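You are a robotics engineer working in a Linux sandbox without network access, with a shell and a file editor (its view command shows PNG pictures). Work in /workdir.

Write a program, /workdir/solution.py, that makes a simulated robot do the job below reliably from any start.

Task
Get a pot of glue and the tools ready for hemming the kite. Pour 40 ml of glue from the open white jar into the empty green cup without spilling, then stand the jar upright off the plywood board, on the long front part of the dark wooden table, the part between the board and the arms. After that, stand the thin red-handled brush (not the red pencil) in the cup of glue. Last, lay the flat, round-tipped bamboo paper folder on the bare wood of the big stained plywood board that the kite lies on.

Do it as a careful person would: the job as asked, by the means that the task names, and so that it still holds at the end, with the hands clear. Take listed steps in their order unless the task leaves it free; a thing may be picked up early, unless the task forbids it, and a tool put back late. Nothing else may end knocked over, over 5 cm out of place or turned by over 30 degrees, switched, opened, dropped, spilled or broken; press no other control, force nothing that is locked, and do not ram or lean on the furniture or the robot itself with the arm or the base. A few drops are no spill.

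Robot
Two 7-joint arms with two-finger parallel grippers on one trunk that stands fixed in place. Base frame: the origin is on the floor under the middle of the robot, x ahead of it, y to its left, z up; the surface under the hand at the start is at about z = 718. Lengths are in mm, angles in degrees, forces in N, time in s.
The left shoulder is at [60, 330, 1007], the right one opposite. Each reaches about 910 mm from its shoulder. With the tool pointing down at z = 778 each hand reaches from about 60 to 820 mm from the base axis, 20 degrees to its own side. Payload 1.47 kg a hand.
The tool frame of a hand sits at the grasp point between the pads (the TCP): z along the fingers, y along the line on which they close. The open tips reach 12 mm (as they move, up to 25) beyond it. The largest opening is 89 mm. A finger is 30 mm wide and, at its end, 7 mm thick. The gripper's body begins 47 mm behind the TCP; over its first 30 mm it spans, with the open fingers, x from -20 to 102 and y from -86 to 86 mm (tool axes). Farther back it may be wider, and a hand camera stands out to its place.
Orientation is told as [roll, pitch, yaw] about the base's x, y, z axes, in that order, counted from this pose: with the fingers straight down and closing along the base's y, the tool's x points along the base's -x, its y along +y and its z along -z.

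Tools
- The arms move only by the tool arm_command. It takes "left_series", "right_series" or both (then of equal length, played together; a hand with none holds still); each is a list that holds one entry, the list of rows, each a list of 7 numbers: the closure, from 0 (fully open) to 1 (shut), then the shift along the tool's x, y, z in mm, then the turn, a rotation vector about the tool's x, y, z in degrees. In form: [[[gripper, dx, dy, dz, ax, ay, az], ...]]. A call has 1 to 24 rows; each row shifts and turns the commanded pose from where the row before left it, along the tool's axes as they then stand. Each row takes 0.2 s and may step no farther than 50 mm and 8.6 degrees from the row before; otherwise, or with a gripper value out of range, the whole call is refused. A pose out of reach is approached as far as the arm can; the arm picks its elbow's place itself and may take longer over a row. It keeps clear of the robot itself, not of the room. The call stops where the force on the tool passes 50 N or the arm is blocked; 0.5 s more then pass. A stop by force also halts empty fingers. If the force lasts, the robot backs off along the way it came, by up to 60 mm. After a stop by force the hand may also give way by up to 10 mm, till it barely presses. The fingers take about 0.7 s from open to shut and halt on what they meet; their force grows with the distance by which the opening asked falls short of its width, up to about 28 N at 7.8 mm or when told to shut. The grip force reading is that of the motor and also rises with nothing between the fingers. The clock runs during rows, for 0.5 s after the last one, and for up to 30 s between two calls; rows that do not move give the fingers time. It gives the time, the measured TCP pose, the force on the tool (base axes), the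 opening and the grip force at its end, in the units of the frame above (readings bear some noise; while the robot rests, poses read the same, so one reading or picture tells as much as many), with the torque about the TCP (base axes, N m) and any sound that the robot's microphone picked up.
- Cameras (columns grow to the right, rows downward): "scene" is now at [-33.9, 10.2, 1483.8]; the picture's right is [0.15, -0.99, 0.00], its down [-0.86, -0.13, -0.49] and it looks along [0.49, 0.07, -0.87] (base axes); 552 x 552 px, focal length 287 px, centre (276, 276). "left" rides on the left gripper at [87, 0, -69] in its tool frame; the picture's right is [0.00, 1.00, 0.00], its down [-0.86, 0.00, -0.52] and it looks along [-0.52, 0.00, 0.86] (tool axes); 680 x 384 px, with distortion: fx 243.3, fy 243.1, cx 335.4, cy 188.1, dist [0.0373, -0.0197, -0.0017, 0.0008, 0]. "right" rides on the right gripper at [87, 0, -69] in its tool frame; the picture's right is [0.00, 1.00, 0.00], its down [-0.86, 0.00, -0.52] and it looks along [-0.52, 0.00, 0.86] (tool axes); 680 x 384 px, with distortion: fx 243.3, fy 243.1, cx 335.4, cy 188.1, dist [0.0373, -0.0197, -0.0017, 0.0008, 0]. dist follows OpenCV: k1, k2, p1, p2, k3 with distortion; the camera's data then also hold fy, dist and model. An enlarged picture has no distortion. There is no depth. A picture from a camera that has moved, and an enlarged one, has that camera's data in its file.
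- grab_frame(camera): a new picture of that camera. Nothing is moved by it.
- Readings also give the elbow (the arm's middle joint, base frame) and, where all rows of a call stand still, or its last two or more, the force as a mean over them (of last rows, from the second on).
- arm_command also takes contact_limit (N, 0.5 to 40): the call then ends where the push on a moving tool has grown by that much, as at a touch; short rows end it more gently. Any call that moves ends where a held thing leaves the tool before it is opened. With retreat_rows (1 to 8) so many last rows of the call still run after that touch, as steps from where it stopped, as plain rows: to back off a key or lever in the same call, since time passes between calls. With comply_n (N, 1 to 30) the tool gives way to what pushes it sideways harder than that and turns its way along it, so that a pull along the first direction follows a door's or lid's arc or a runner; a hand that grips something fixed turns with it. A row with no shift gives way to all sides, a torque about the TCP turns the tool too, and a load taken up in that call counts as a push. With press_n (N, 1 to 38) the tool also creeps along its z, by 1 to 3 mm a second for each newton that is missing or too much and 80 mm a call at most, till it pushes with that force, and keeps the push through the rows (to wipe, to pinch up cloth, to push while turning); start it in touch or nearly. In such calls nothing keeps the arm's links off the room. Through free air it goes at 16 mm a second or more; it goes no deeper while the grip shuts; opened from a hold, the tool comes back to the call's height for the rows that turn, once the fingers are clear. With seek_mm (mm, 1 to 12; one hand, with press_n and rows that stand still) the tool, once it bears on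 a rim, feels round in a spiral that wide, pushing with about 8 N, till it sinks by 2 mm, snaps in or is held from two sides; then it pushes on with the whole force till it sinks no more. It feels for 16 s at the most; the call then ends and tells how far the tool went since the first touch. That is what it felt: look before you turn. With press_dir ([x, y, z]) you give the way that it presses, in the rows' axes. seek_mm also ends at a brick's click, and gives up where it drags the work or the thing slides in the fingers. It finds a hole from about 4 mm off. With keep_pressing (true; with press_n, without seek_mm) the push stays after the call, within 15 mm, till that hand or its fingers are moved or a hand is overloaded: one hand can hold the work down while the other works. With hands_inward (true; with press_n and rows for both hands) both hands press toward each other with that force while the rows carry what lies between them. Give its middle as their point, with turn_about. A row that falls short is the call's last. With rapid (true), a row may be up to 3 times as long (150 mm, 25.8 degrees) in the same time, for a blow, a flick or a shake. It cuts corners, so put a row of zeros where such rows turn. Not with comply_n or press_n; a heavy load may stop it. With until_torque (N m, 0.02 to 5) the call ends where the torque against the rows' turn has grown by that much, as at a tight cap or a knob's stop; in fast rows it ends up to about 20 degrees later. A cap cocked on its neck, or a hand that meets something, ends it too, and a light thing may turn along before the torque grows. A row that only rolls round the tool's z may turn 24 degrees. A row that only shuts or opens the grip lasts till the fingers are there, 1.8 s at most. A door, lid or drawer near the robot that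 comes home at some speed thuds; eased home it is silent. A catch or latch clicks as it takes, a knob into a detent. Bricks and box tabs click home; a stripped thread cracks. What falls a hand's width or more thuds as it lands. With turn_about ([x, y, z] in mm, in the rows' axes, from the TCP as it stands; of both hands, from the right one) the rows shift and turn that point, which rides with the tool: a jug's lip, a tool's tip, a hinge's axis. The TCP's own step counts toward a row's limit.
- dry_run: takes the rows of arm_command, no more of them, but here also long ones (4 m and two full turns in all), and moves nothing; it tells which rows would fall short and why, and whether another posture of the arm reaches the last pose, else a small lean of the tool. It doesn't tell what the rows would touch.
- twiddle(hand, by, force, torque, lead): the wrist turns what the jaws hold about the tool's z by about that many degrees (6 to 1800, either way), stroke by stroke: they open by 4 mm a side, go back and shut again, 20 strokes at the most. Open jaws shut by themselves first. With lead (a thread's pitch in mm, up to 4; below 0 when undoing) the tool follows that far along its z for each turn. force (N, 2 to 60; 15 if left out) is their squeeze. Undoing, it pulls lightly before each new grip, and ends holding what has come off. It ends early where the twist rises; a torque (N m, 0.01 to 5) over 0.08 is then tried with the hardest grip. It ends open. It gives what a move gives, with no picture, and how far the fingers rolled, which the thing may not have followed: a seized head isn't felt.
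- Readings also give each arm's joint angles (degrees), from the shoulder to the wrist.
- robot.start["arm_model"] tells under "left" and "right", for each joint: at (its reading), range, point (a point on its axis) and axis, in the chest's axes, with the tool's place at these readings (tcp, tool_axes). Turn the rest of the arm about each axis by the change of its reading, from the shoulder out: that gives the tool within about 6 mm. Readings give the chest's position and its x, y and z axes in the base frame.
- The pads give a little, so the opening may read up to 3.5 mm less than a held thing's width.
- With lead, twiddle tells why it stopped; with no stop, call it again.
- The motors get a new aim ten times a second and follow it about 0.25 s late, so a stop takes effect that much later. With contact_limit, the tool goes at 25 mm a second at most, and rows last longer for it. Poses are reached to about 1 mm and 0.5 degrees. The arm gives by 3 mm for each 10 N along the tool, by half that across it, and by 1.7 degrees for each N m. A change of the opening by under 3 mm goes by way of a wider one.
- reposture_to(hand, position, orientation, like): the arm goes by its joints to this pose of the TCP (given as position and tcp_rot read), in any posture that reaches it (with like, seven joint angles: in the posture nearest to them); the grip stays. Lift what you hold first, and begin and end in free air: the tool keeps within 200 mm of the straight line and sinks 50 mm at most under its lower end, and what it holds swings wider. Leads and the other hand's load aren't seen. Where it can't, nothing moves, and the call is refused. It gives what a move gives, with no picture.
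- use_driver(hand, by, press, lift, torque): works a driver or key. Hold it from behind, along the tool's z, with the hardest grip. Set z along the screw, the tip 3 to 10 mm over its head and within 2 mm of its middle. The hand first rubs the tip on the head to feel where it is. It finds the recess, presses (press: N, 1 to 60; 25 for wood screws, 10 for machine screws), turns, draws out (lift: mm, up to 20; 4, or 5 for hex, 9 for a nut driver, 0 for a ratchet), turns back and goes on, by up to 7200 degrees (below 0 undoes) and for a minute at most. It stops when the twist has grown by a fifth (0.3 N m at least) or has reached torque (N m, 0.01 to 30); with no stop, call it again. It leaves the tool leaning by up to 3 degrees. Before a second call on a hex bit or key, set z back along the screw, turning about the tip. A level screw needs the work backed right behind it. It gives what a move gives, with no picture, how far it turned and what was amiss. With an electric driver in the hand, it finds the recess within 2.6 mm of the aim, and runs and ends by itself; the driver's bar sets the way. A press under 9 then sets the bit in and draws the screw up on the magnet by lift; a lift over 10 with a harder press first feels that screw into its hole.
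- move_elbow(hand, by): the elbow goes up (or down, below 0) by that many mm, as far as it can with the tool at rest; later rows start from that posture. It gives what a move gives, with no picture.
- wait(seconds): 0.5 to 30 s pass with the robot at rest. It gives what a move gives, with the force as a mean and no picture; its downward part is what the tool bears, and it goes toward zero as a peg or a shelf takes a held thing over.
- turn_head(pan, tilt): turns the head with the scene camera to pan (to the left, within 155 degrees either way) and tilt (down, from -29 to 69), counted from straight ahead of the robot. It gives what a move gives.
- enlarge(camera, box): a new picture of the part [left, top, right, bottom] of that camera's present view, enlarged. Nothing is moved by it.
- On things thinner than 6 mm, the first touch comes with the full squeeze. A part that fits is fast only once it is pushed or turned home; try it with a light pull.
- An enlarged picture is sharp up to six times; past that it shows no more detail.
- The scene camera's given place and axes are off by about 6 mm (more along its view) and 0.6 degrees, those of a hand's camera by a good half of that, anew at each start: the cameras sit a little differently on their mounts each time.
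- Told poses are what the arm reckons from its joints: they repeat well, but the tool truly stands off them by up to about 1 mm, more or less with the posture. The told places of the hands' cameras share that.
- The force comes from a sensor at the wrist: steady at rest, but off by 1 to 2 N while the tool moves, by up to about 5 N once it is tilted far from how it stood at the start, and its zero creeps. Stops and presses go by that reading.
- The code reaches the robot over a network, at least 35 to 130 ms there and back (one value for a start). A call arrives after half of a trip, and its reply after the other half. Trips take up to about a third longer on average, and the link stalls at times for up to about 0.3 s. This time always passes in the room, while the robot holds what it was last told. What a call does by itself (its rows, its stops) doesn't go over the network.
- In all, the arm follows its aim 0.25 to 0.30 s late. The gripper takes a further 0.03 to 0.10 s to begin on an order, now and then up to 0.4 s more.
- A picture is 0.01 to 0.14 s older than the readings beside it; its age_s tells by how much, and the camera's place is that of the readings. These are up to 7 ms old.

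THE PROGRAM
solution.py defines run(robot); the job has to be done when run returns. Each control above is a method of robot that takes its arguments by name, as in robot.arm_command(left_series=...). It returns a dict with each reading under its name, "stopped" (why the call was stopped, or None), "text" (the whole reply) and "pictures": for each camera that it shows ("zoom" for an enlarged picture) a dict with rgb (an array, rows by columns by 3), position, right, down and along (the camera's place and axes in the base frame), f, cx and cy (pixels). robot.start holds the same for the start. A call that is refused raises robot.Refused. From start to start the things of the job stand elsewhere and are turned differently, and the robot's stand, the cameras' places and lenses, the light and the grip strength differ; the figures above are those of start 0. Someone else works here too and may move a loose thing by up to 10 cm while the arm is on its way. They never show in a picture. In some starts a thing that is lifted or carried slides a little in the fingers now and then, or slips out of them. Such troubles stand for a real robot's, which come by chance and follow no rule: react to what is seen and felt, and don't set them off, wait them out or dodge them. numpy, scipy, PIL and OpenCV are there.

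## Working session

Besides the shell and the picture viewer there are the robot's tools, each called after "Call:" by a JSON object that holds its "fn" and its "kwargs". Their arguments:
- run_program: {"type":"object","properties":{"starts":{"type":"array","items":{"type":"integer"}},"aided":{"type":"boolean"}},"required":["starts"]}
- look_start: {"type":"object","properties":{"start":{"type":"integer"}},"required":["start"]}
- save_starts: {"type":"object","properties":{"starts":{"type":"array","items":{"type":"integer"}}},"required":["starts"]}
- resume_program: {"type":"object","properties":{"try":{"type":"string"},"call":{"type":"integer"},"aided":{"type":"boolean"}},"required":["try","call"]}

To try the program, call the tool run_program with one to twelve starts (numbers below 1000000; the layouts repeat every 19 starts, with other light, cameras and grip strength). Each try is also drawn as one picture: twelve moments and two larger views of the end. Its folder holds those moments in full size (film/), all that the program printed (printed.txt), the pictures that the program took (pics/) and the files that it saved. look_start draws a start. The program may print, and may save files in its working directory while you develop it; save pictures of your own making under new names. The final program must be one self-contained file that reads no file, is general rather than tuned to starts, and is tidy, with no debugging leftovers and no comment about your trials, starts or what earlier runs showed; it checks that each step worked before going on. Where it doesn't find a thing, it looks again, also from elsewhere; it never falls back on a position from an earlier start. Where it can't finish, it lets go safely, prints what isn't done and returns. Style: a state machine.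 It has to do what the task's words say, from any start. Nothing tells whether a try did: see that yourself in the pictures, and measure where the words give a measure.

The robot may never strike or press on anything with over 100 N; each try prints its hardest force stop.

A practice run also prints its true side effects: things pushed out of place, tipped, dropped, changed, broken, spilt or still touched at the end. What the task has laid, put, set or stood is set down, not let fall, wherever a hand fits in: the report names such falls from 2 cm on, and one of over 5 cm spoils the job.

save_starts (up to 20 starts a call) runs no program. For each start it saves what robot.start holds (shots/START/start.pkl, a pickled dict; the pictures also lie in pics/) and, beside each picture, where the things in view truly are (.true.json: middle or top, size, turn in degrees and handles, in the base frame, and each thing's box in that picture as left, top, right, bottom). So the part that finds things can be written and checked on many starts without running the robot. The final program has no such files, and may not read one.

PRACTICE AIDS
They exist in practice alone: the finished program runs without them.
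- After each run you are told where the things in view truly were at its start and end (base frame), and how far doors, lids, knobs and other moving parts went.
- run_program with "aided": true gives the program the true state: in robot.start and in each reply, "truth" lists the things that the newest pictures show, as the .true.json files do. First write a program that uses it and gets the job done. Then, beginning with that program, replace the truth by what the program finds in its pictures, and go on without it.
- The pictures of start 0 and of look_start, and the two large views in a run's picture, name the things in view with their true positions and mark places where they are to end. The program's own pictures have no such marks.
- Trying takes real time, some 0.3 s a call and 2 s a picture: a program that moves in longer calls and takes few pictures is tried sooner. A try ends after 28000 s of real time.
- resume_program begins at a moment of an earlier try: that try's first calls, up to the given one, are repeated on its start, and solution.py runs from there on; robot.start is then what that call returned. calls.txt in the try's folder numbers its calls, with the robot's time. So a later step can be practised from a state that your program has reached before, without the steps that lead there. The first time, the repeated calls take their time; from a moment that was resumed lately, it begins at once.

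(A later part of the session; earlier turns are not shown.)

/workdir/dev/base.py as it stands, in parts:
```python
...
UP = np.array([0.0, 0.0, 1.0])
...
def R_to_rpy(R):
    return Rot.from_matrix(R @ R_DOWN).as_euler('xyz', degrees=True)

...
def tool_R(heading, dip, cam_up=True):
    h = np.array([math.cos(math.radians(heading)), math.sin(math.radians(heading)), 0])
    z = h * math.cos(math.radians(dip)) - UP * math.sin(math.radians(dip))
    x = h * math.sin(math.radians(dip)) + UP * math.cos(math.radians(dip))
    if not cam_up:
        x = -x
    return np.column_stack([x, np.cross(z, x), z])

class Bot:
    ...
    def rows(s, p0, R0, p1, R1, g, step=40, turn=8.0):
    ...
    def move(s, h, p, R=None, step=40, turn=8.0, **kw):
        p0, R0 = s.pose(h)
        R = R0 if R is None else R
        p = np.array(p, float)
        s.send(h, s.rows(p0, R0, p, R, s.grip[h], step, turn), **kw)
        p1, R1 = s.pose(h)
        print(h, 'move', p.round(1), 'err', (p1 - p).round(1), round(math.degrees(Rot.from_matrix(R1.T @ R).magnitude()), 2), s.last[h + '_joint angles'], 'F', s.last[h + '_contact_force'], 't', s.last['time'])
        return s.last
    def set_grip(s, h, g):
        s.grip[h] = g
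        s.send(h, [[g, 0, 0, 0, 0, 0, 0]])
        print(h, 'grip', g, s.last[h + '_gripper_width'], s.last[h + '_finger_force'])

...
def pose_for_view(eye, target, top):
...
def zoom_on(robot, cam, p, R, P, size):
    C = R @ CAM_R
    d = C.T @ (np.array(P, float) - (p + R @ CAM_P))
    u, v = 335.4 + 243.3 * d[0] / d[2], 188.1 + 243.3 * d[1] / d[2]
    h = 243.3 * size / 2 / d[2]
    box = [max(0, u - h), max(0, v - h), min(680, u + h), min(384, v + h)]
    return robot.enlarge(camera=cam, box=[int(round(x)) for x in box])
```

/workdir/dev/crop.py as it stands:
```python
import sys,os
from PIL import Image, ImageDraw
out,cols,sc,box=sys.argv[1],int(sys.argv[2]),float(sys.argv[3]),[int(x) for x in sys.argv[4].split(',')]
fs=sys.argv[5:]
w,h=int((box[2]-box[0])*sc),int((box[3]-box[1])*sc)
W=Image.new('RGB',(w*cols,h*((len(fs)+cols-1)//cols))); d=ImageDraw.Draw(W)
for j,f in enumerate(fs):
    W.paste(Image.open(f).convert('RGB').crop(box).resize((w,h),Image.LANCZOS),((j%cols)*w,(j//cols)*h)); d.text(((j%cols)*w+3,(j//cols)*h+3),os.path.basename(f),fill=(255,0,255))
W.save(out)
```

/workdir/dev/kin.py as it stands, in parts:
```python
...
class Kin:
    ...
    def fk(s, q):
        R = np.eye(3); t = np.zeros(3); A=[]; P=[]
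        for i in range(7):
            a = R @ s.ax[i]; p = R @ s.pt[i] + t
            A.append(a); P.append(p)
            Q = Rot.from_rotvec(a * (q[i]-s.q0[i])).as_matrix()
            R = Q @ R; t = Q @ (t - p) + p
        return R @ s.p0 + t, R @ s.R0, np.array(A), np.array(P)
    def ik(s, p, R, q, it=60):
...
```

Call:
{"fn": "run_program", "kwargs": {"starts": [0], "aided": true}}

```text
start 0: the program ran to its end; ended at 92 s after 67 calls; force stops 0; side effects: glue jar is still touched; picture: runs/005_start0/film.png
truly, at the start (base frame, mm): glue jar middle [719.0, 20.0, 766.0], turned 116.0 degrees; rinse cup middle [528.0, 60.0, 761.0], turned 35.0 degrees; bench front leaf top [375.0, 98.0, 718.0], turned -90.0 degrees; glue brush middle [677.0, -249.0, 723.0], turned -84.0 degrees; bamboo paper folder middle [488.0, -126.0, 721.0], turned -5.0 degrees; plywood work board top [910.0, -180.0, 720.0], turned -90.0 degrees; paper offcut middle [490.0, -287.0, 720.0], its own corners [[468.0, -248.0, 718.0], [478.0, -300.0, 722.0], [507.0, -330.0, 718.0], [499.0, -226.0, 718.0]], 100% lying open; paper offcut middle [522.0, -253.0, 719.0], its own corners [[500.0, -223.0, 718.0], [469.0, -245.0, 718.0], [558.0, -286.0, 718.0], [555.0, -253.0, 718.0]], 100% lying open; paper offcut middle [552.0, -220.0, 719.0], its own corners [[532.0, -207.0, 723.0], [535.0, -244.0, 719.0], [567.0, -255.0, 718.0], [568.0, -195.0, 718.0]], 100% lying open; paper offcut middle [485.0, -358.0, 720.0], its own corners [[449.0, -344.0, 718.0], [460.0, -370.0, 718.0], [494.0, -373.0, 721.0], [518.0, -345.0, 718.0]], 100% lying open
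truly, at the end (base frame, mm): glue jar middle [504.0, 57.0, 863.0], turned 90.0 degrees; rinse cup middle [528.0, 60.0, 761.0], turned 35.0 degrees; bench front leaf top [375.0, 98.0, 718.0], turned -90.0 degrees; glue brush middle [677.0, -249.0, 723.0], turned -84.0 degrees; bamboo paper folder middle [488.0, -126.0, 721.0], turned -5.0 degrees; plywood work board top [910.0, -180.0, 720.0], turned -90.0 degrees; paper scrap middle [713.0, -67.0, 721.0], its own corners [[700.0, -62.0, 720.0], [715.0, -80.0, 720.0], [724.0, -74.0, 720.0], [712.0, -53.0, 720.0]], 100% lying open; paper offcut middle [552.0, -220.0, 719.0], its own corners [[532.0, -207.0, 723.0], [535.0, -244.0, 719.0], [567.0, -255.0, 718.0], [568.0, -195.0, 718.0]], 100% lying open; paper offcut middle [522.0, -253.0, 719.0], its own corners [[500.0, -223.0, 718.0], [469.0, -245.0, 718.0], [558.0, -286.0, 718.0], [555.0, -253.0, 718.0]], 100% lying open; paper offcut middle [490.0, -287.0, 720.0], its own corners [[468.0, -248.0, 718.0], [478.0, -300.0, 722.0], [507.0, -330.0, 718.0], [499.0, -226.0, 718.0]], 100% lying open; paper offcut middle [547.0, -314.0, 720.0], its own corners [[542.0, -289.0, 718.0], [533.0, -330.0, 718.0], [558.0, -323.0, 720.0], [559.0, -303.0, 718.0]], 100% lying open; thread spool middle [485.0, 570.0, 739.0], turned -90.0 degrees; paper offcut middle [523.0, -335.0, 720.0], its own corners [[502.0, -327.0, 719.0], [507.0, -337.0, 719.0], [545.0, -349.0, 718.0], [531.0, -328.0, 718.0]], 100% lying open; glue jar cap middle [903.0, -23.0, 727.0], turned -90.0 degrees; paper offcut middle [485.0, -358.0, 720.0], its own corners [[449.0, -344.0, 718.0], [460.0, -370.0, 718.0], [494.0, -373.0, 721.0], [518.0, -345.0, 718.0]], 100% lying open; pencil middle [630.0, 590.0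, 722.0], turned -2.0 degrees
.4] 13.53 [35.4, 71.7, 36.3, 27.6, 147.9, -87.2, -139.5] F [-0.1, 0.2, -1.3] t 33.7
   t 33.7
76 [0.04, 0.0, -1.63] [-0.01, 0.02, 0.01]
   t 36.9
76 [0.0, 0.06, -1.7] [-0.03, 0.03, 0.01]
   t 40.0
right move [481.2  51.7 849.6] err [-12.6  -3.9   8.5] 16.0 [31.3, 75.3, 62.6, 28.1, 125.0, -92.4, -134.5] F [0.1, 0.1, -1.8] t 43.2
   t 43.2
80 [0.1, 0.08, -1.61] [-0.01, 0.04, 0.01]
   t 46.3
80 [0.18, 0.09, -1.72] [-0.03, 0.03, 0.01]
   t 49.5
right move [482.4  52.  851.3] err [-17.   -6.7   7.5] 17.54 [30.8, 75.9, 64.5, 27.7, 124.5, -93.5, -134.8] F [0.2, 0.3, -1.8] t 52.8
   t 52.8
83 [0.09, 0.08, -1.73] [0.01, 0.03, 0.0]
   t 56.0
83 [0.05, 0.01, -1.77] [0.01, 0.03, 0.0]
   t 59.1
right move [483.7  52.2 852.9] err [-21.2  -8.8  10.5] 19.27 [30.8, 76.4, 66.6, 26.1, 124.1, -95.1, -135.7] F [0.0, 0.0, -1.8] t 62.7
   t 62.7
86 [0.09, 0.05, -1.78] [-0.01, 0.05, 0.01]
   t 65.8
86 [0.15, 0.0, -1.77] [0.02, 0.01, 0.01]
   t 69.0
right move [485.1  52.4 854.5] err [-24.5 -10.8  12.4] 21.33 [30.3, 76.1, 66.0, 26.2, 125.9, -95.4, -136.3] F [-0.1, 0.2, -1.5] t 72.7
   t 72.7
89 [0.25, -0.02, -1.77] [0.0, 0.03, 0.01]
   t 75.8
89 [0.25, 0.0, -1.78] [-0.01, 0.05, 0.01]
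   t 79.0
right move [481.2  51.7 849.6] err [-21.1 -10.3  17. ] 12.52 [30.1, 75.9, 65.8, 26.7, 126.2, -95.3, -136.1] F [0.3, -0.4, -1.7] t 79.9
   t 79.9
right move [478.3  51.2 847.5] err [-17.9 -10.6  18.9] 4.43 [29.5, 75.6, 65.5, 27.9, 126.7, -94.9, -135.8] F [0.0, 0.0, -1.7] t 80.8
   t 80.8
right move [477.  51. 850.] err [-0.2  0.3  0.5] 0.32 [31.6, 70.0, 47.4, 35.8, 135.9, -84.5, -132.5] F [0.2, -0.1, -1.5] t 82.0
   t 82.0
right move [478.   51.2 859.7] err [ 0.4 -1.  -1.7] 0.51 [25.0, 50.4, 42.7, 72.6, 132.2, -62.6, -115.7] F [0.2, 0.6, -2.1] t 83.3
   t 83.3
right move [482.7  52.  870.2] err [-0.2  0.7  1.1] 0.42 [31.3, 37.2, 33.9, 93.1, 119.5, -48.6, -94.5] F [-0.1, 0.1, -2.0] t 84.8
   t 84.8
right move [501.4  55.3 862. ] err [-0.7  0.6 -0.3] 0.38 [49.4, 37.8, 15.2, 119.9, 65.3, -55.6, -28.7] F [0.1, 0.4, -1.8] t 86.6
   t 86.6
[-0.09, 0.17, -1.7] [0.04, -0.08, -0.06]
   t 86.6
[{'name': 'glue jar', 'centre': [504.0, 57.0, 863.0], 'size': [68.0, 67.0, 92.0], 'yaw': 90.0, 'tilt': 0, 'foot_top_z': [816.0, 909.0]}, {'name': 'rinse cup', 'centre': [528.0, 60.0, 761.0], 'size': [78.0, 76.0, 85.0], 'yaw': 35.0, 'tilt': 0, 'foot_top_z': [718.0, 803.0]}, {'name': 'glue jar cap', 'centre': [903.0, -23.0, 727.0], 'size': [62.0, 62.0, 15.0], 'yaw': -90.0, 'tilt': 0, 'foot_top_z': [720.0, 735.0]}]
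```

```bash
cd /workdir; P=runs/005_start0/pics; python3 dev/crop.py pics/a.png 5 0.85 150,0,530,384 $(ls $P/*zoom.png); head -12 runs/005_start0/printed.txt
```

```text
left move [ 400.  400. 1100.] err [-0.5 -0.4 -0.2] 0.46 [28.7, -29.9, -29.6, 118.6, -13.9, 88.1, -87.0] F [0.2, -0.6, 0.2] t 3.0
right move [ 400. -200. 1050.] err [0.2 0.7 0.4] 0.22 [40.4, -23.3, -15.9, 125.0, -6.3, 77.6, -62.8] F [0.2, -0.1, -0.1] t 6.0
right move [638.5 -36.4 900. ] err [-0.7  1.  -0.1] 0.37 [55.4, 25.1, -29.4, 112.3, 142.9, 19.7, -137.6] F [-0.1, 0.0, -0.3] t 8.8
right move [666.9 -16.5 800. ] err [ 0.2  0.2 -0.1] 0.4 [53.9, 43.6, -29.6, 103.7, 152.9, 28.6, -139.5] F [-0.2, -0.2, 0.0] t 10.0
right move [716.5  18.3 765. ] err [-0.4 -0.4  0.3] 0.28 [50.2, 57.2, -27.3, 85.2, 150.8, 23.8, -133.3] F [0.1, 0.5, 0.0] t 13.4
right grip 1.0 66.1 28.0
right move [716.5  18.3 895. ] err [-0.8 -0.1 -1.2] 0.34 [47.8, 41.1, -21.7, 88.7, 130.2, 13.6, -120.8] F [0.1, 0.1, -2.2] t 17.1
left move [515.4 249.1 992.5] err [ 1.3  1.1 -0.4] 0.46 [49.9, 8.5, -69.0, 124.3, 68.0, 86.2, -124.5] F [0.4, -0.2, 0.2] t 19.3
right move [501.4  55.3 862. ] err [0.6 1.4 0.1] 0.55 [112.4, 61.0, -67.0, 107.5, 170.8, -6.6, -101.1] F [-0.3, 0.2, -1.5] t 22.3
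   t 22.3
right move [490.7  53.4 864.8] err [ 0.3  0.1 -0.4] 0.23 [91.9, 39.0, -42.2, 102.1, 150.6, -20.0, -100.9] F [0.2, 0.0, -1.8] t 24.3
right move [482.7  52.  870.2] err [-0.5 -0.1 -0.2] 0.28 [60.9, 34.1, -10.3, 88.8, 155.8, -37.3, -120.0] F [0.0, 0.0, -1.5] t 25.9
```

View /workdir/pics/a.png

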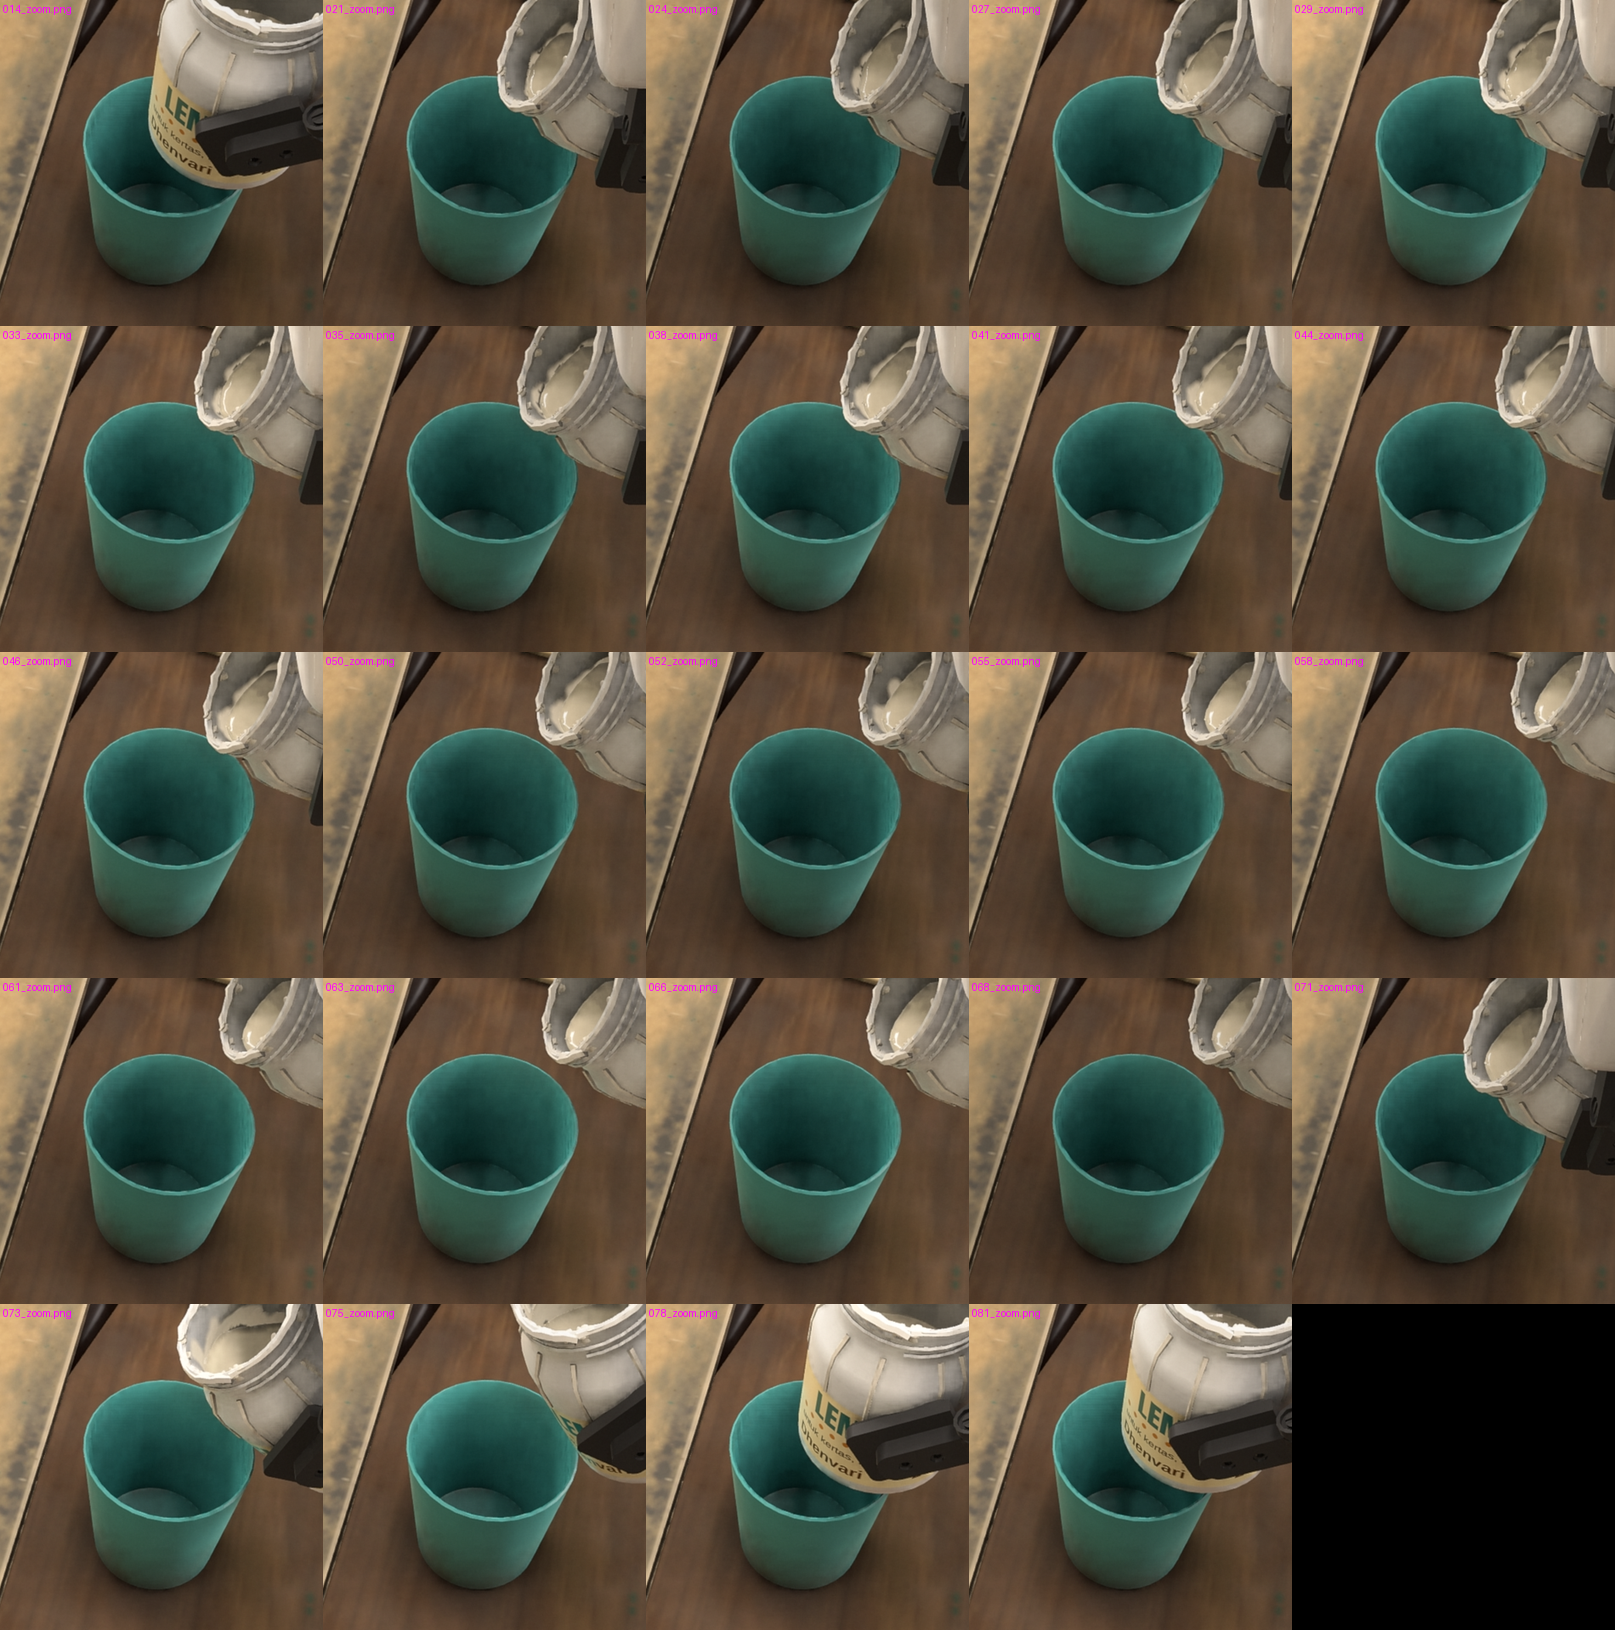

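```bash
cd /workdir; cat > dev/k2.py <<'EOF'
from kin import *
st = pickle.load(open('/workdir/shots/0/start.pkl','rb'))
K = Kin(st,'right')
def hv(h): return np.array([math.cos(math.radians(h)), math.sin(math.radians(h)), 0])
def follow(q, poses):
    qs=[]
    for p,R in poses:
        p0,R0,_,_=K.fk(q)
        rv=Rot.from_matrix(R@R0.T).as_rotvec()
        n=int(max(np.linalg.norm(p-p0)/25, np.degrees(np.linalg.norm(rv))/5))+1
        for i in range(1,n+1):
            q,e=K.ik(p0+(p-p0)*i/n, Rot.from_rotvec(rv*i/n).as_matrix()@R0, q, 20)
            if e>3e-3: return None, qs
        qs.append(np.degrees(q).round().astype(int))
    return q,qs
sh=np.array([60,-330.])
for jar,cup in [((719,20),(528,60)),((808,20),(417,80)),((817,-104),(474,-81)),((728,-95),(564,-68)),((614,0),(495,20)),((750,-33),(325,-9)),((740,35),(560,110))]:
  for dip in (30,):
    rj=math.degrees(math.atan2(*(np.array(jar)-sh)[::-1])); rc=math.degrees(math.atan2(*(np.array(cup)-sh)[::-1]))
    for og,op in ((35,80),(35,100)):
        R=tool_R(rj+og,dip); g=np.array([*jar,765.])
        q,e=K.ik(g-90*R[:,2]+60*UP,R,np.radians([25,30,0,100,110,40,-100]),200)
        H=hv(rc+op); R0=tool_R(rc+op,dip); lip_t=R0.T@(30*H+46*UP)
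        def pose(th):
            R=tool_R(rc+op,dip+th); return np.array([*cup,803+np.interp(th,[0,50,90],[105,60,22])])-R@lip_t,R
        _,qs=follow(q,[(g-70*R[:,2],R),(g,R),(g+120*UP,R),pose(0),pose(45),pose(80),pose(100)])
        print(jar,cup,og,op,len(qs)); print('    ',*[qs[i] for i in (1,3,5,6) if i<len(qs)])
EOF
cd dev; python3 k2.py
```

```text
(719, 20) (528, 60) 35 80 7
     [  25   56   -4   82  106   38 -129] [  22   43   -6   86   63   82 -131] [ 68  40 -34  88   2  61 -81] [ 76  49 -40  80 -10  70 -71]
(719, 20) (528, 60) 35 100 7
     [  25   56   -4   82  106   38 -129] [  21   64   -5   50   53  104 -128] [  71   39  -38   92    4   51 -101] [ 86  46 -48  95 -10  50 -86]
(808, 20) (417, 80) 35 80 7
     [  23   74   -8   51   93   37 -109] [  29   33   -5  103   61   80 -137] [ 73  25 -25 107 -12  55 -72] [ 83  33 -29 100 -25  66 -59]
(808, 20) (417, 80) 35 100 7
     [  23   74   -8   51   93   37 -109] [  29   47   -5   78   50   97 -138] [ 77  24 -30 110 -11  45 -91] [ 92  29 -39 111 -31  49 -70]
(817, -104) (474, -81) 35 80 7
     [  16   64   -9   67  102   39 -119] [  15   25  -12  115   62   81 -143] [ 52  13 -20 121 -19  52 -66] [ 61  21 -20 114 -34  65 -51]
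(817, -104) (474, -81) 35 100 7
     [  16   64   -9   67  102   39 -119] [  15   37  -11   95   50   95 -145] [ 58  13 -26 124 -21  43 -84] [ 69  16 -29 124 -43  51 -60]
(728, -95) (564, -68) 35 80 7
     [  18   50   -7   93  112   41 -136] [  12   37  -11   97   64   83 -136] [ 59  32 -35 101  -3  56 -78] [ 68  41 -40  93 -15  66 -67]
(728, -95) (564, -68) 35 100 7
     [  18   50   -7   93  112   41 -136] [  11   53   -9   69   53  100 -136] [ 62  31 -38 104  -1  47 -98] [ 77  38 -49 106 -17  47 -80]
(614, 0) (495, 20) 35 80 7
     [  25   41   -3  108  115   42 -146] [  19   35   -5   99   62   80 -136] [ 64  28 -27 103  -9  56 -74] [ 74  36 -32  96 -22  66 -62]
(614, 0) (495, 20) 35 100 7
     [  25   41   -3  108  115   42 -146] [  19   50   -4   73   50   98 -136] [ 67  27 -30 107  -9  46 -93] [ 82  32 -40 108 -27  49 -73]
(750, -33) (325, -9) 35 80 7
     [  21   57   -6   80  106   39 -128] [  24   16   -5  128   57   78 -147] [ 44   2   8 135 -26  50 -60] [ 51  10  12 128 -42  68 -42]
(750, -33) (325, -9) 35 100 7
     [  21   57   -6   80  106   39 -128] [  26   27   -4  111   45   90 -149] [ 51   1   0 138 -30  42 -77] [ 57   4   5 136 -52  55 -51]
(740, 35) (560, 110) 35 80 7
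     [  25   60   -5   74  102   37 -124] [  24   55   -6   67   63   85 -123] [ 65  54 -38  66  11  70 -85] [ 71  64 -44  54   0  80 -77]
(740, 35) (560, 110) 35 100 3
     [  25   60   -5   74  102   37 -124]
```

```bash
cd /workdir; cat > dev/e5.py <<'EOF'
def hv(h): return np.array([math.cos(math.radians(h)), math.sin(math.radians(h)), 0])
def run(robot):
    b = Bot(robot)
    T = {t['name']: t for t in robot.start['truth']}
    jar = np.array(T['glue jar']['centre']); cup = np.array(T['rinse cup']['centre'])
    b.move('left', [400, 450, 1100], tool_R(-90, 90))
    hd, dip = 63, 30
    R = tool_R(hd, dip)
    H = hv(hd)
    g = np.array([jar[0], jar[1], 765.]) - 3 * H
    b.last = robot.reposture_to(hand='right', position=(g - 110 * R[:, 2] + 80 * UP).tolist(), orientation=R_to_rpy(R).tolist(), like=[20, 35, -5, 100, 105, 38, -129])
    print(b.last['text'])
    robot.grab_frame(camera='right')
    b.move('right', g - 70 * R[:, 2], R)
    b.move('right', g, R, step=15, contact_limit=3)
    b.set_grip('right', 1.0)
    robot.enlarge(camera='right', box=[0, 0, 680, 384])
    b.move('right', g + 110 * UP, R, step=25)
    hd = 115
    H = hv(hd)
    S = np.cross(H, UP)
    R0 = tool_R(hd, dip)
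    lip_t = R0.T @ (3 * H + 46 * UP + 27 * H)
    def pose(th):
        R = tool_R(hd, dip + th)
        hz = np.interp(th, [0, 30, 50, 60, 70, 80, 90], [105, 92, 60, 44, 32, 25, 22])
        lip = np.array([cup[0], cup[1], 803 + hz]) + 3 * H
        return lip - R @ lip_t, R
    b.move('right', *pose(0), step=30)
    eye = cup + 170 * S + 40 * H + 320 * UP
    p, R = pose_for_view(eye, cup, -H)
    print(robot.dry_run(left_series=[b.rows(*b.pose('left'), p, R, 0)[:24]])['text'])
    b.move('left', p, R)
    def look():
        r = zoom_on(robot, 'left', *b.pose('left'), cup + 30 * UP, 150)
        print('   t', b.last['time'])
    look()
    for th in (30, 50, 70):
        b.move('right', *pose(th), step=20, turn=5)
    for th in (78, 82, 86):
        b.move('right', *pose(th), step=15, turn=1.5)
        for k in range(2):
            look()
            b.last = robot.wait(seconds=2); print(th, b.last['right_mean force'], b.last['right_torque'])
        robot.enlarge(camera='right', box=[170, 0, 510, 192])
    look()
    for th in (75, 65, 50, 25, 0):
        b.move('right', *pose(th), step=25, turn=5)
        look()
    r = robot.enlarge(camera='right', box=[0, 0, 680, 384])
    print([t for t in r['truth'] if 'jar' in t['name'] or 'cup' in t['name']])
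EOF
cat dev/base.py dev/e5.py > solution.py
```

```text
(no output)
```

Call:
{"fn": "run_program", "kwargs": {"starts": [0], "aided": true}}

```text
start 0: the program ran to its end; ended at 53 s after 45 calls; force stops 0; side effects: glue jar is still touched; picture: runs/006_start0/film.png
truly, at the start (base frame, mm): glue jar middle [719.0, 20.0, 766.0], turned 116.0 degrees; rinse cup middle [528.0, 60.0, 761.0], turned 35.0 degrees; bench front leaf top [375.0, 98.0, 718.0], turned -90.0 degrees; glue brush middle [677.0, -249.0, 723.0], turned -84.0 degrees; bamboo paper folder middle [488.0, -126.0, 721.0], turned -5.0 degrees; plywood work board top [910.0, -180.0, 720.0], turned -90.0 degrees; paper offcut middle [490.0, -287.0, 720.0], its own corners [[468.0, -248.0, 718.0], [478.0, -300.0, 722.0], [507.0, -330.0, 718.0], [499.0, -226.0, 718.0]], 100% lying open; paper offcut middle [522.0, -253.0, 719.0], its own corners [[500.0, -223.0, 718.0], [469.0, -245.0, 718.0], [558.0, -286.0, 718.0], [555.0, -253.0, 718.0]], 100% lying open; paper offcut middle [552.0, -220.0, 719.0], its own corners [[532.0, -207.0, 723.0], [535.0, -244.0, 719.0], [567.0, -255.0, 718.0], [568.0, -195.0, 718.0]], 100% lying open; paper offcut middle [485.0, -358.0, 720.0], its own corners [[449.0, -344.0, 718.0], [460.0, -370.0, 718.0], [494.0, -373.0, 721.0], [518.0, -345.0, 718.0]], 100% lying open
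truly, at the end (base frame, mm): glue jar middle [537.0, 41.0, 859.0], turned 167.0 degrees; rinse cup middle [528.0, 60.0, 761.0], turned 35.0 degrees; bench front leaf top [375.0, 98.0, 718.0], turned -90.0 degrees; glue brush middle [677.0, -249.0, 723.0], turned -84.0 degrees; bamboo paper folder middle [488.0, -126.0, 721.0], turned -5.0 degrees; paper scrap middle [713.0, -67.0, 721.0], its own corners [[700.0, -62.0, 720.0], [715.0, -80.0, 720.0], [724.0, -74.0, 720.0], [712.0, -53.0, 720.0]], 100% lying open; paper offcut middle [552.0, -220.0, 719.0], its own corners [[532.0, -207.0, 723.0], [535.0, -244.0, 719.0], [567.0, -255.0, 718.0], [568.0, -195.0, 718.0]], 100% lying open; paper offcut middle [522.0, -253.0, 719.0], its own corners [[500.0, -223.0, 718.0], [469.0, -245.0, 718.0], [558.0, -286.0, 718.0], [555.0, -253.0, 718.0]], 100% lying open; paper offcut middle [490.0, -287.0, 720.0], its own corners [[468.0, -248.0, 718.0], [478.0, -300.0, 722.0], [507.0, -330.0, 718.0], [499.0, -226.0, 718.0]], 100% lying open; paper offcut middle [547.0, -314.0, 720.0], its own corners [[542.0, -289.0, 718.0], [533.0, -330.0, 718.0], [558.0, -323.0, 720.0], [559.0, -303.0, 718.0]], 100% lying open; glue jar cap middle [903.0, -23.0, 727.0], turned -90.0 degrees; stirring stick middle [958.0, 104.0, 810.0], turned 147.0 degrees; paper offcut middle [523.0, -335.0, 720.0], its own corners [[502.0, -327.0, 719.0], [507.0, -337.0, 719.0], [545.0, -349.0, 718.0], [531.0, -328.0, 718.0]], 100% lying open; paper offcut middle [485.0, -358.0, 720.0], its own corners [[449.0, -344.0, 718.0], [460.0, -370.0, 718.0], [494.0, -373.0, 721.0], [518.0, -345.0, 718.0]], 100% lying open
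t 14.2
right move [539.4  35.5 862. ] err [1.  0.5 0.7] 0.23 [19.9, 39.8, -1.9, 92.0, 64.1, 75.7, -130.4] F [0.7, 0.0, -1.2] t 16.2
every row is in reach
left move [607.9 171.3 985.9] err [0.4 0.3 0.7] 0.09 [29.8, 25.6, -38.1, 93.5, 59.4, 86.2, -78.2] F [0.5, 0.1, 0.8] t 18.9
   t 18.9
right move [547.4  18.3 870.2] err [0.3 0.5 0.3] 0.14 [34.1, 30.9, -10.2, 94.8, 40.9, 61.5, -111.8] F [0.2, 0.1, -1.7] t 21.1
right move [549.8  13.3 856.4] err [-0.2 -0.2 -0. ] 0.39 [47.1, 31.2, -18.6, 95.1, 23.9, 55.9, -97.3] F [0.1, -0.2, -1.5] t 22.6
right move [549.3  14.2 847.5] err [ 0.1 -0.3 -0.4] 0.52 [58.3, 36.1, -25.3, 90.6, 5.8, 58.6, -81.4] F [0.2, -0.3, -1.8] t 24.3
right move [548.4  16.3 849.2] err [ 0.4  0.2 -0.4] 0.36 [62.9, 38.7, -28.2, 88.0, -0.6, 61.3, -74.9] F [-0.2, -0.1, -1.5] t 26.1
   t 26.1
78 [-0.04, 0.07, -1.66] [0.03, -0.02, -0.01]
   t 28.7
78 [-0.03, 0.11, -1.65] [0.04, -0.01, -0.01]
right move [547.7  17.7 850.7] err [-0.4 -0.3  0.2] 0.14 [64.6, 40.2, -29.2, 86.2, -3.3, 63.7, -72.8] F [0.1, -0.4, -1.1] t 32.6
   t 32.6
82 [-0.01, 0.11, -1.56] [0.02, -0.03, -0.02]
   t 35.3
82 [-0.03, 0.11, -1.55] [0.04, -0.03, -0.01]
right move [547.   19.2 852.9] err [0.5 0.6 0.1] 0.14 [66.2, 41.9, -30.1, 84.1, -5.7, 65.9, -70.9] F [-0.1, 0.4, -1.4] t 39.2
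   t 39.2
86 [-0.05, 0.1, -1.6] [0.0, -0.07, -0.01]
   t 41.8
86 [-0.04, 0.15, -1.64] [0.03, -0.02, -0.03]
   t 44.5
right move [548.8  15.4 848.6] err [-0.6  0.2  0.7] 0.28 [62.0, 37.6, -28.1, 89.3, 2.7, 60.1, -78.1] F [0.0, 0.4, -1.5] t 45.9
   t 45.9
right move [549.7  13.4 848.7] err [-0.1  0.2 -0.6] 0.25 [56.2, 34.7, -24.2, 92.2, 10.0, 57.1, -84.7] F [0.2, 0.3, -1.6] t 47.0
   t 47.0
right move [549.8  13.3 856.4] err [ 0.2 -1.1 -0.2] 0.32 [46.1, 31.3, -17.6, 94.8, 23.4, 56.2, -97.2] F [0.1, 0.2, -1.6] t 48.5
   t 48.5
right move [546.4  20.5 868.2] err [-0.   0.3  0.1] 0.32 [31.3, 31.7, -8.4, 94.7, 45.0, 63.1, -115.3] F [0.2, -0.2, -1.5] t 50.6
   t 50.6
right move [539.4  35.5 862. ] err [-0.2  0.9  0.4] 0.26 [20.1, 39.9, -2.1, 91.9, 64.1, 75.9, -130.2] F [0.4, -0.3, -1.2] t 52.5
   t 52.5
[{'name': 'glue jar', 'centre': [537.0, 41.0, 859.0], 'size': [68.0, 67.0, 92.0], 'yaw': 167.0, 'tilt': 6, 'foot_top_z': [808.0, 910.0]}, {'name': 'rinse cup', 'centre': [528.0, 60.0, 761.0], 'size': [78.0, 76.0, 85.0], 'yaw': 35.0, 'tilt': 0, 'foot_top_z': [718.0, 803.0]}, {'name': 'glue jar cap', 'centre': [903.0, -23.0, 727.0], 'size': [62.0, 62.0, 15.0], 'yaw': -90.0, 'tilt': 0, 'foot_top_z': [720.0, 735.0]}]
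```

```bash
cd /workdir; D=$(ls -d runs/* | tail -1); echo $D; python3 dev/crop.py pics/a.png 5 0.8 150,0,530,384 $(ls $D/pics/*zoom.png); grep -v '^left_\|^chest' $D/printed.txt | cut -c1-200 | head -30
```

```text
runs/006_start0
left move [ 400.  450. 1100.] err [-0.1 -0.2 -0.3] 0.25 [28.6, -29.4, -35.6, 116.5, -16.5, 88.2, -93.0] F [0.2, -0.2, -0.1] t 3.0
time: 6.0
right_position: [674.5, -67.7, 899.4]
right_tcp_rot: [0.0, 60.2, -117.1]
right_contact_force: [0.2, -0.2, -0.1]
right_torque: [0.02, 0.02, 0.04]
right_gripper_width: 88.9
right_finger_force: 0.0
right_joint angles: [18.4, 28.2, -5.0, 105.7, 94.8, 42.6, -123.8]
right_elbow: [237.0, -276.0, 1240.0]
head pan, tilt: [8.5, 60.6]
right move [690.1 -36.7 800. ] err [-0.   0.3  0.7] 0.22 [18.6, 43.6, -2.2, 96.7, 103.6, 41.1, -133.6] F [0.0, -0.1, 0.3] t 7.3
right move [717.6  17.3 765. ] err [-0.4 -0.3  0.2] 0.2 [22.3, 55.0, -1.1, 82.5, 104.1, 36.6, -130.3] F [0.2, -0.1, 0.1] t 10.8
right grip 1.0 65.5 27.9
right move [717.6  17.3 875. ] err [-0.   0.5 -0.2] 0.3 [23.7, 42.1, -2.5, 87.8, 94.1, 35.7, -117.2] F [0.2, 0.2, -2.1] t 14.2
right move [539.4  35.5 862. ] err [1.  0.5 0.7] 0.23 [19.9, 39.8, -1.9, 92.0, 64.1, 75.7, -130.4] F [0.7, 0.0, -1.2] t 16.2
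every row is in reach
left move [607.9 171.3 985.9] err [0.4 0.3 0.7] 0.09 [29.8, 25.6, -38.1, 93.5, 59.4, 86.2, -78.2] F [0.5, 0.1, 0.8] t 18.9
   t 18.9
right move [547.4  18.3 870.2] err [0.3 0.5 0.3] 0.14 [34.1, 30.9, -10.2, 94.8, 40.9, 61.5, -111.8] F [0.2, 0.1, -1.7] t 21.1
right move [549.8  13.3 856.4] err [-0.2 -0.2 -0. ] 0.39 [47.1, 31.2, -18.6, 95.1, 23.9, 55.9, -97.3] F [0.1, -0.2, -1.5] t 22.6
right move [549.3  14.2 847.5] err [ 0.1 -0.3 -0.4] 0.52 [58.3, 36.1, -25.3, 90.6, 5.8, 58.6, -81.4] F [0.2, -0.3, -1.8] t 24.3
right move [548.4  16.3 849.2] err [ 0.4  0.2 -0.4] 0.36 [62.9, 38.7, -28.2, 88.0, -0.6, 61.3, -74.9] F [-0.2, -0.1, -1.5] t 26.1
   t 26.1
78 [-0.04, 0.07, -1.66] [0.03, -0.02, -0.01]
   t 28.7
78 [-0.03, 0.11, -1.65] [0.04, -0.01, -0.01]
right move [547.7  17.7 850.7] err [-0.4 -0.3  0.2] 0.14 [64.6, 40.2, -29.2, 86.2, -3.3, 63.7, -72.8] F [0.1, -0.4, -1.1] t 32.6
   t 32.6
82 [-0.01, 0.11, -1.56] [0.02, -0.03, -0.02]
```

View /workdir/pics/a.png

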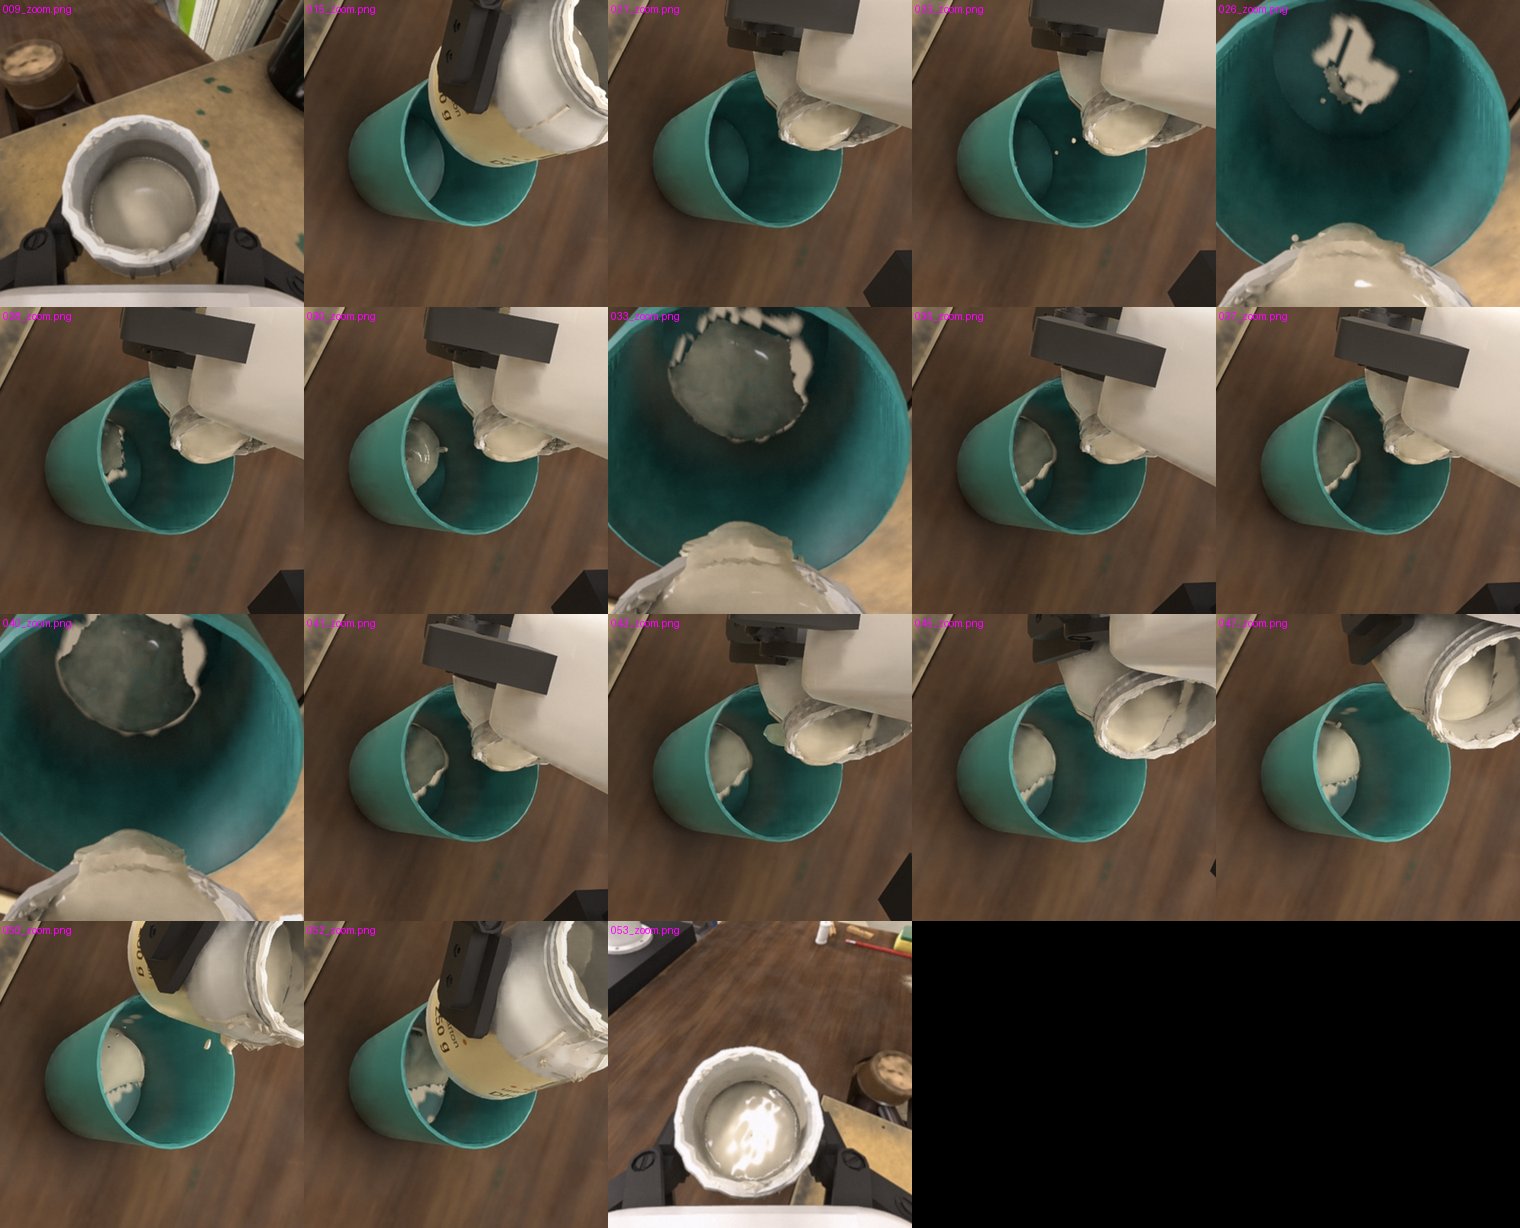

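```bash
cd /workdir; sed -n 26,36p runs/006_start0/calls.txt; cat > dev/e6.py <<'EOF'
def hv(h): return np.array([math.cos(math.radians(h)), math.sin(math.radians(h)), 0])
def run(robot):
    b = Bot(robot)
    b.last = robot.wait(seconds=0.5)
    b.grip['right'] = 1.0
    cup = np.array([528, 60, 761.])
    hd, dip = 115, 30
    H = hv(hd)
    S = np.cross(H, UP)
    R0 = tool_R(hd, dip)
    lip_t = R0.T @ (3 * H + 46 * UP + 27 * H)
    def pose(th):
        R = tool_R(hd, dip + th)
        hz = np.interp(th, [0, 30, 50, 60, 70, 80, 90], [110, 98, 62, 44, 32, 25, 22])
        lip = np.array([cup[0], cup[1], 803 + hz]) + 3 * H
        return lip - R @ lip_t, R
    def look():
        r = zoom_on(robot, 'left', *b.pose('left'), cup + 10 * UP, 110)
        r = robot.enlarge(camera='right', box=[170, 0, 510, 192])
        print('   t', b.last['time'], [(t['centre'], t['tilt']) for t in r['truth'] if 'jar' in t['name']], R_to_rpy(b.pose('right')[1]).round(1))
    for th in (89, 92, 95, 98):
        b.move('right', *pose(th), step=15, turn=1.5)
        b.last = robot.wait(seconds=1.5)
        look()
        b.last = robot.wait(seconds=2.5); print(th, b.last['right_mean force'], b.last['right_torque'])
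        look()
    for th in (80, 65):
        b.move('right', *pose(th), step=25, turn=5)
        look()
    for th in (50, 25, 0):
        b.move('right', *pose(th), step=25, turn=5)
    r = robot.enlarge(camera='right', box=[0, 0, 680, 384])
    p, R = b.pose('right')
    b.move('right', p - 130 * H, R)
    p, R = pose_for_view(cup + 170 * UP + 10 * S, cup, -H)
    b.move('left', p + 50 * UP, R)
    r = zoom_on(robot, 'left', *b.pose('left'), cup, 110)
    print([t for t in r['truth'] if 'jar' in t['name'] or 'cup' in t['name']])
    b.last = robot.wait(seconds=5)
    r = zoom_on(robot, 'left', *b.pose('left'), cup, 110)
    r = robot.enlarge(camera='right', box=[170, 150, 510, 384])
EOF
cat dev/base.py dev/e6.py > solution.py
```

```text
26 37.9 s wait
27 38.0 s enlarge
28 39.2 s arm_command
29 39.3 s enlarge
30 41.8 s wait
31 41.9 s enlarge
32 44.5 s wait
33 44.5 s enlarge
34 44.6 s enlarge
35 45.9 s arm_command
36 45.9 s enlarge
```

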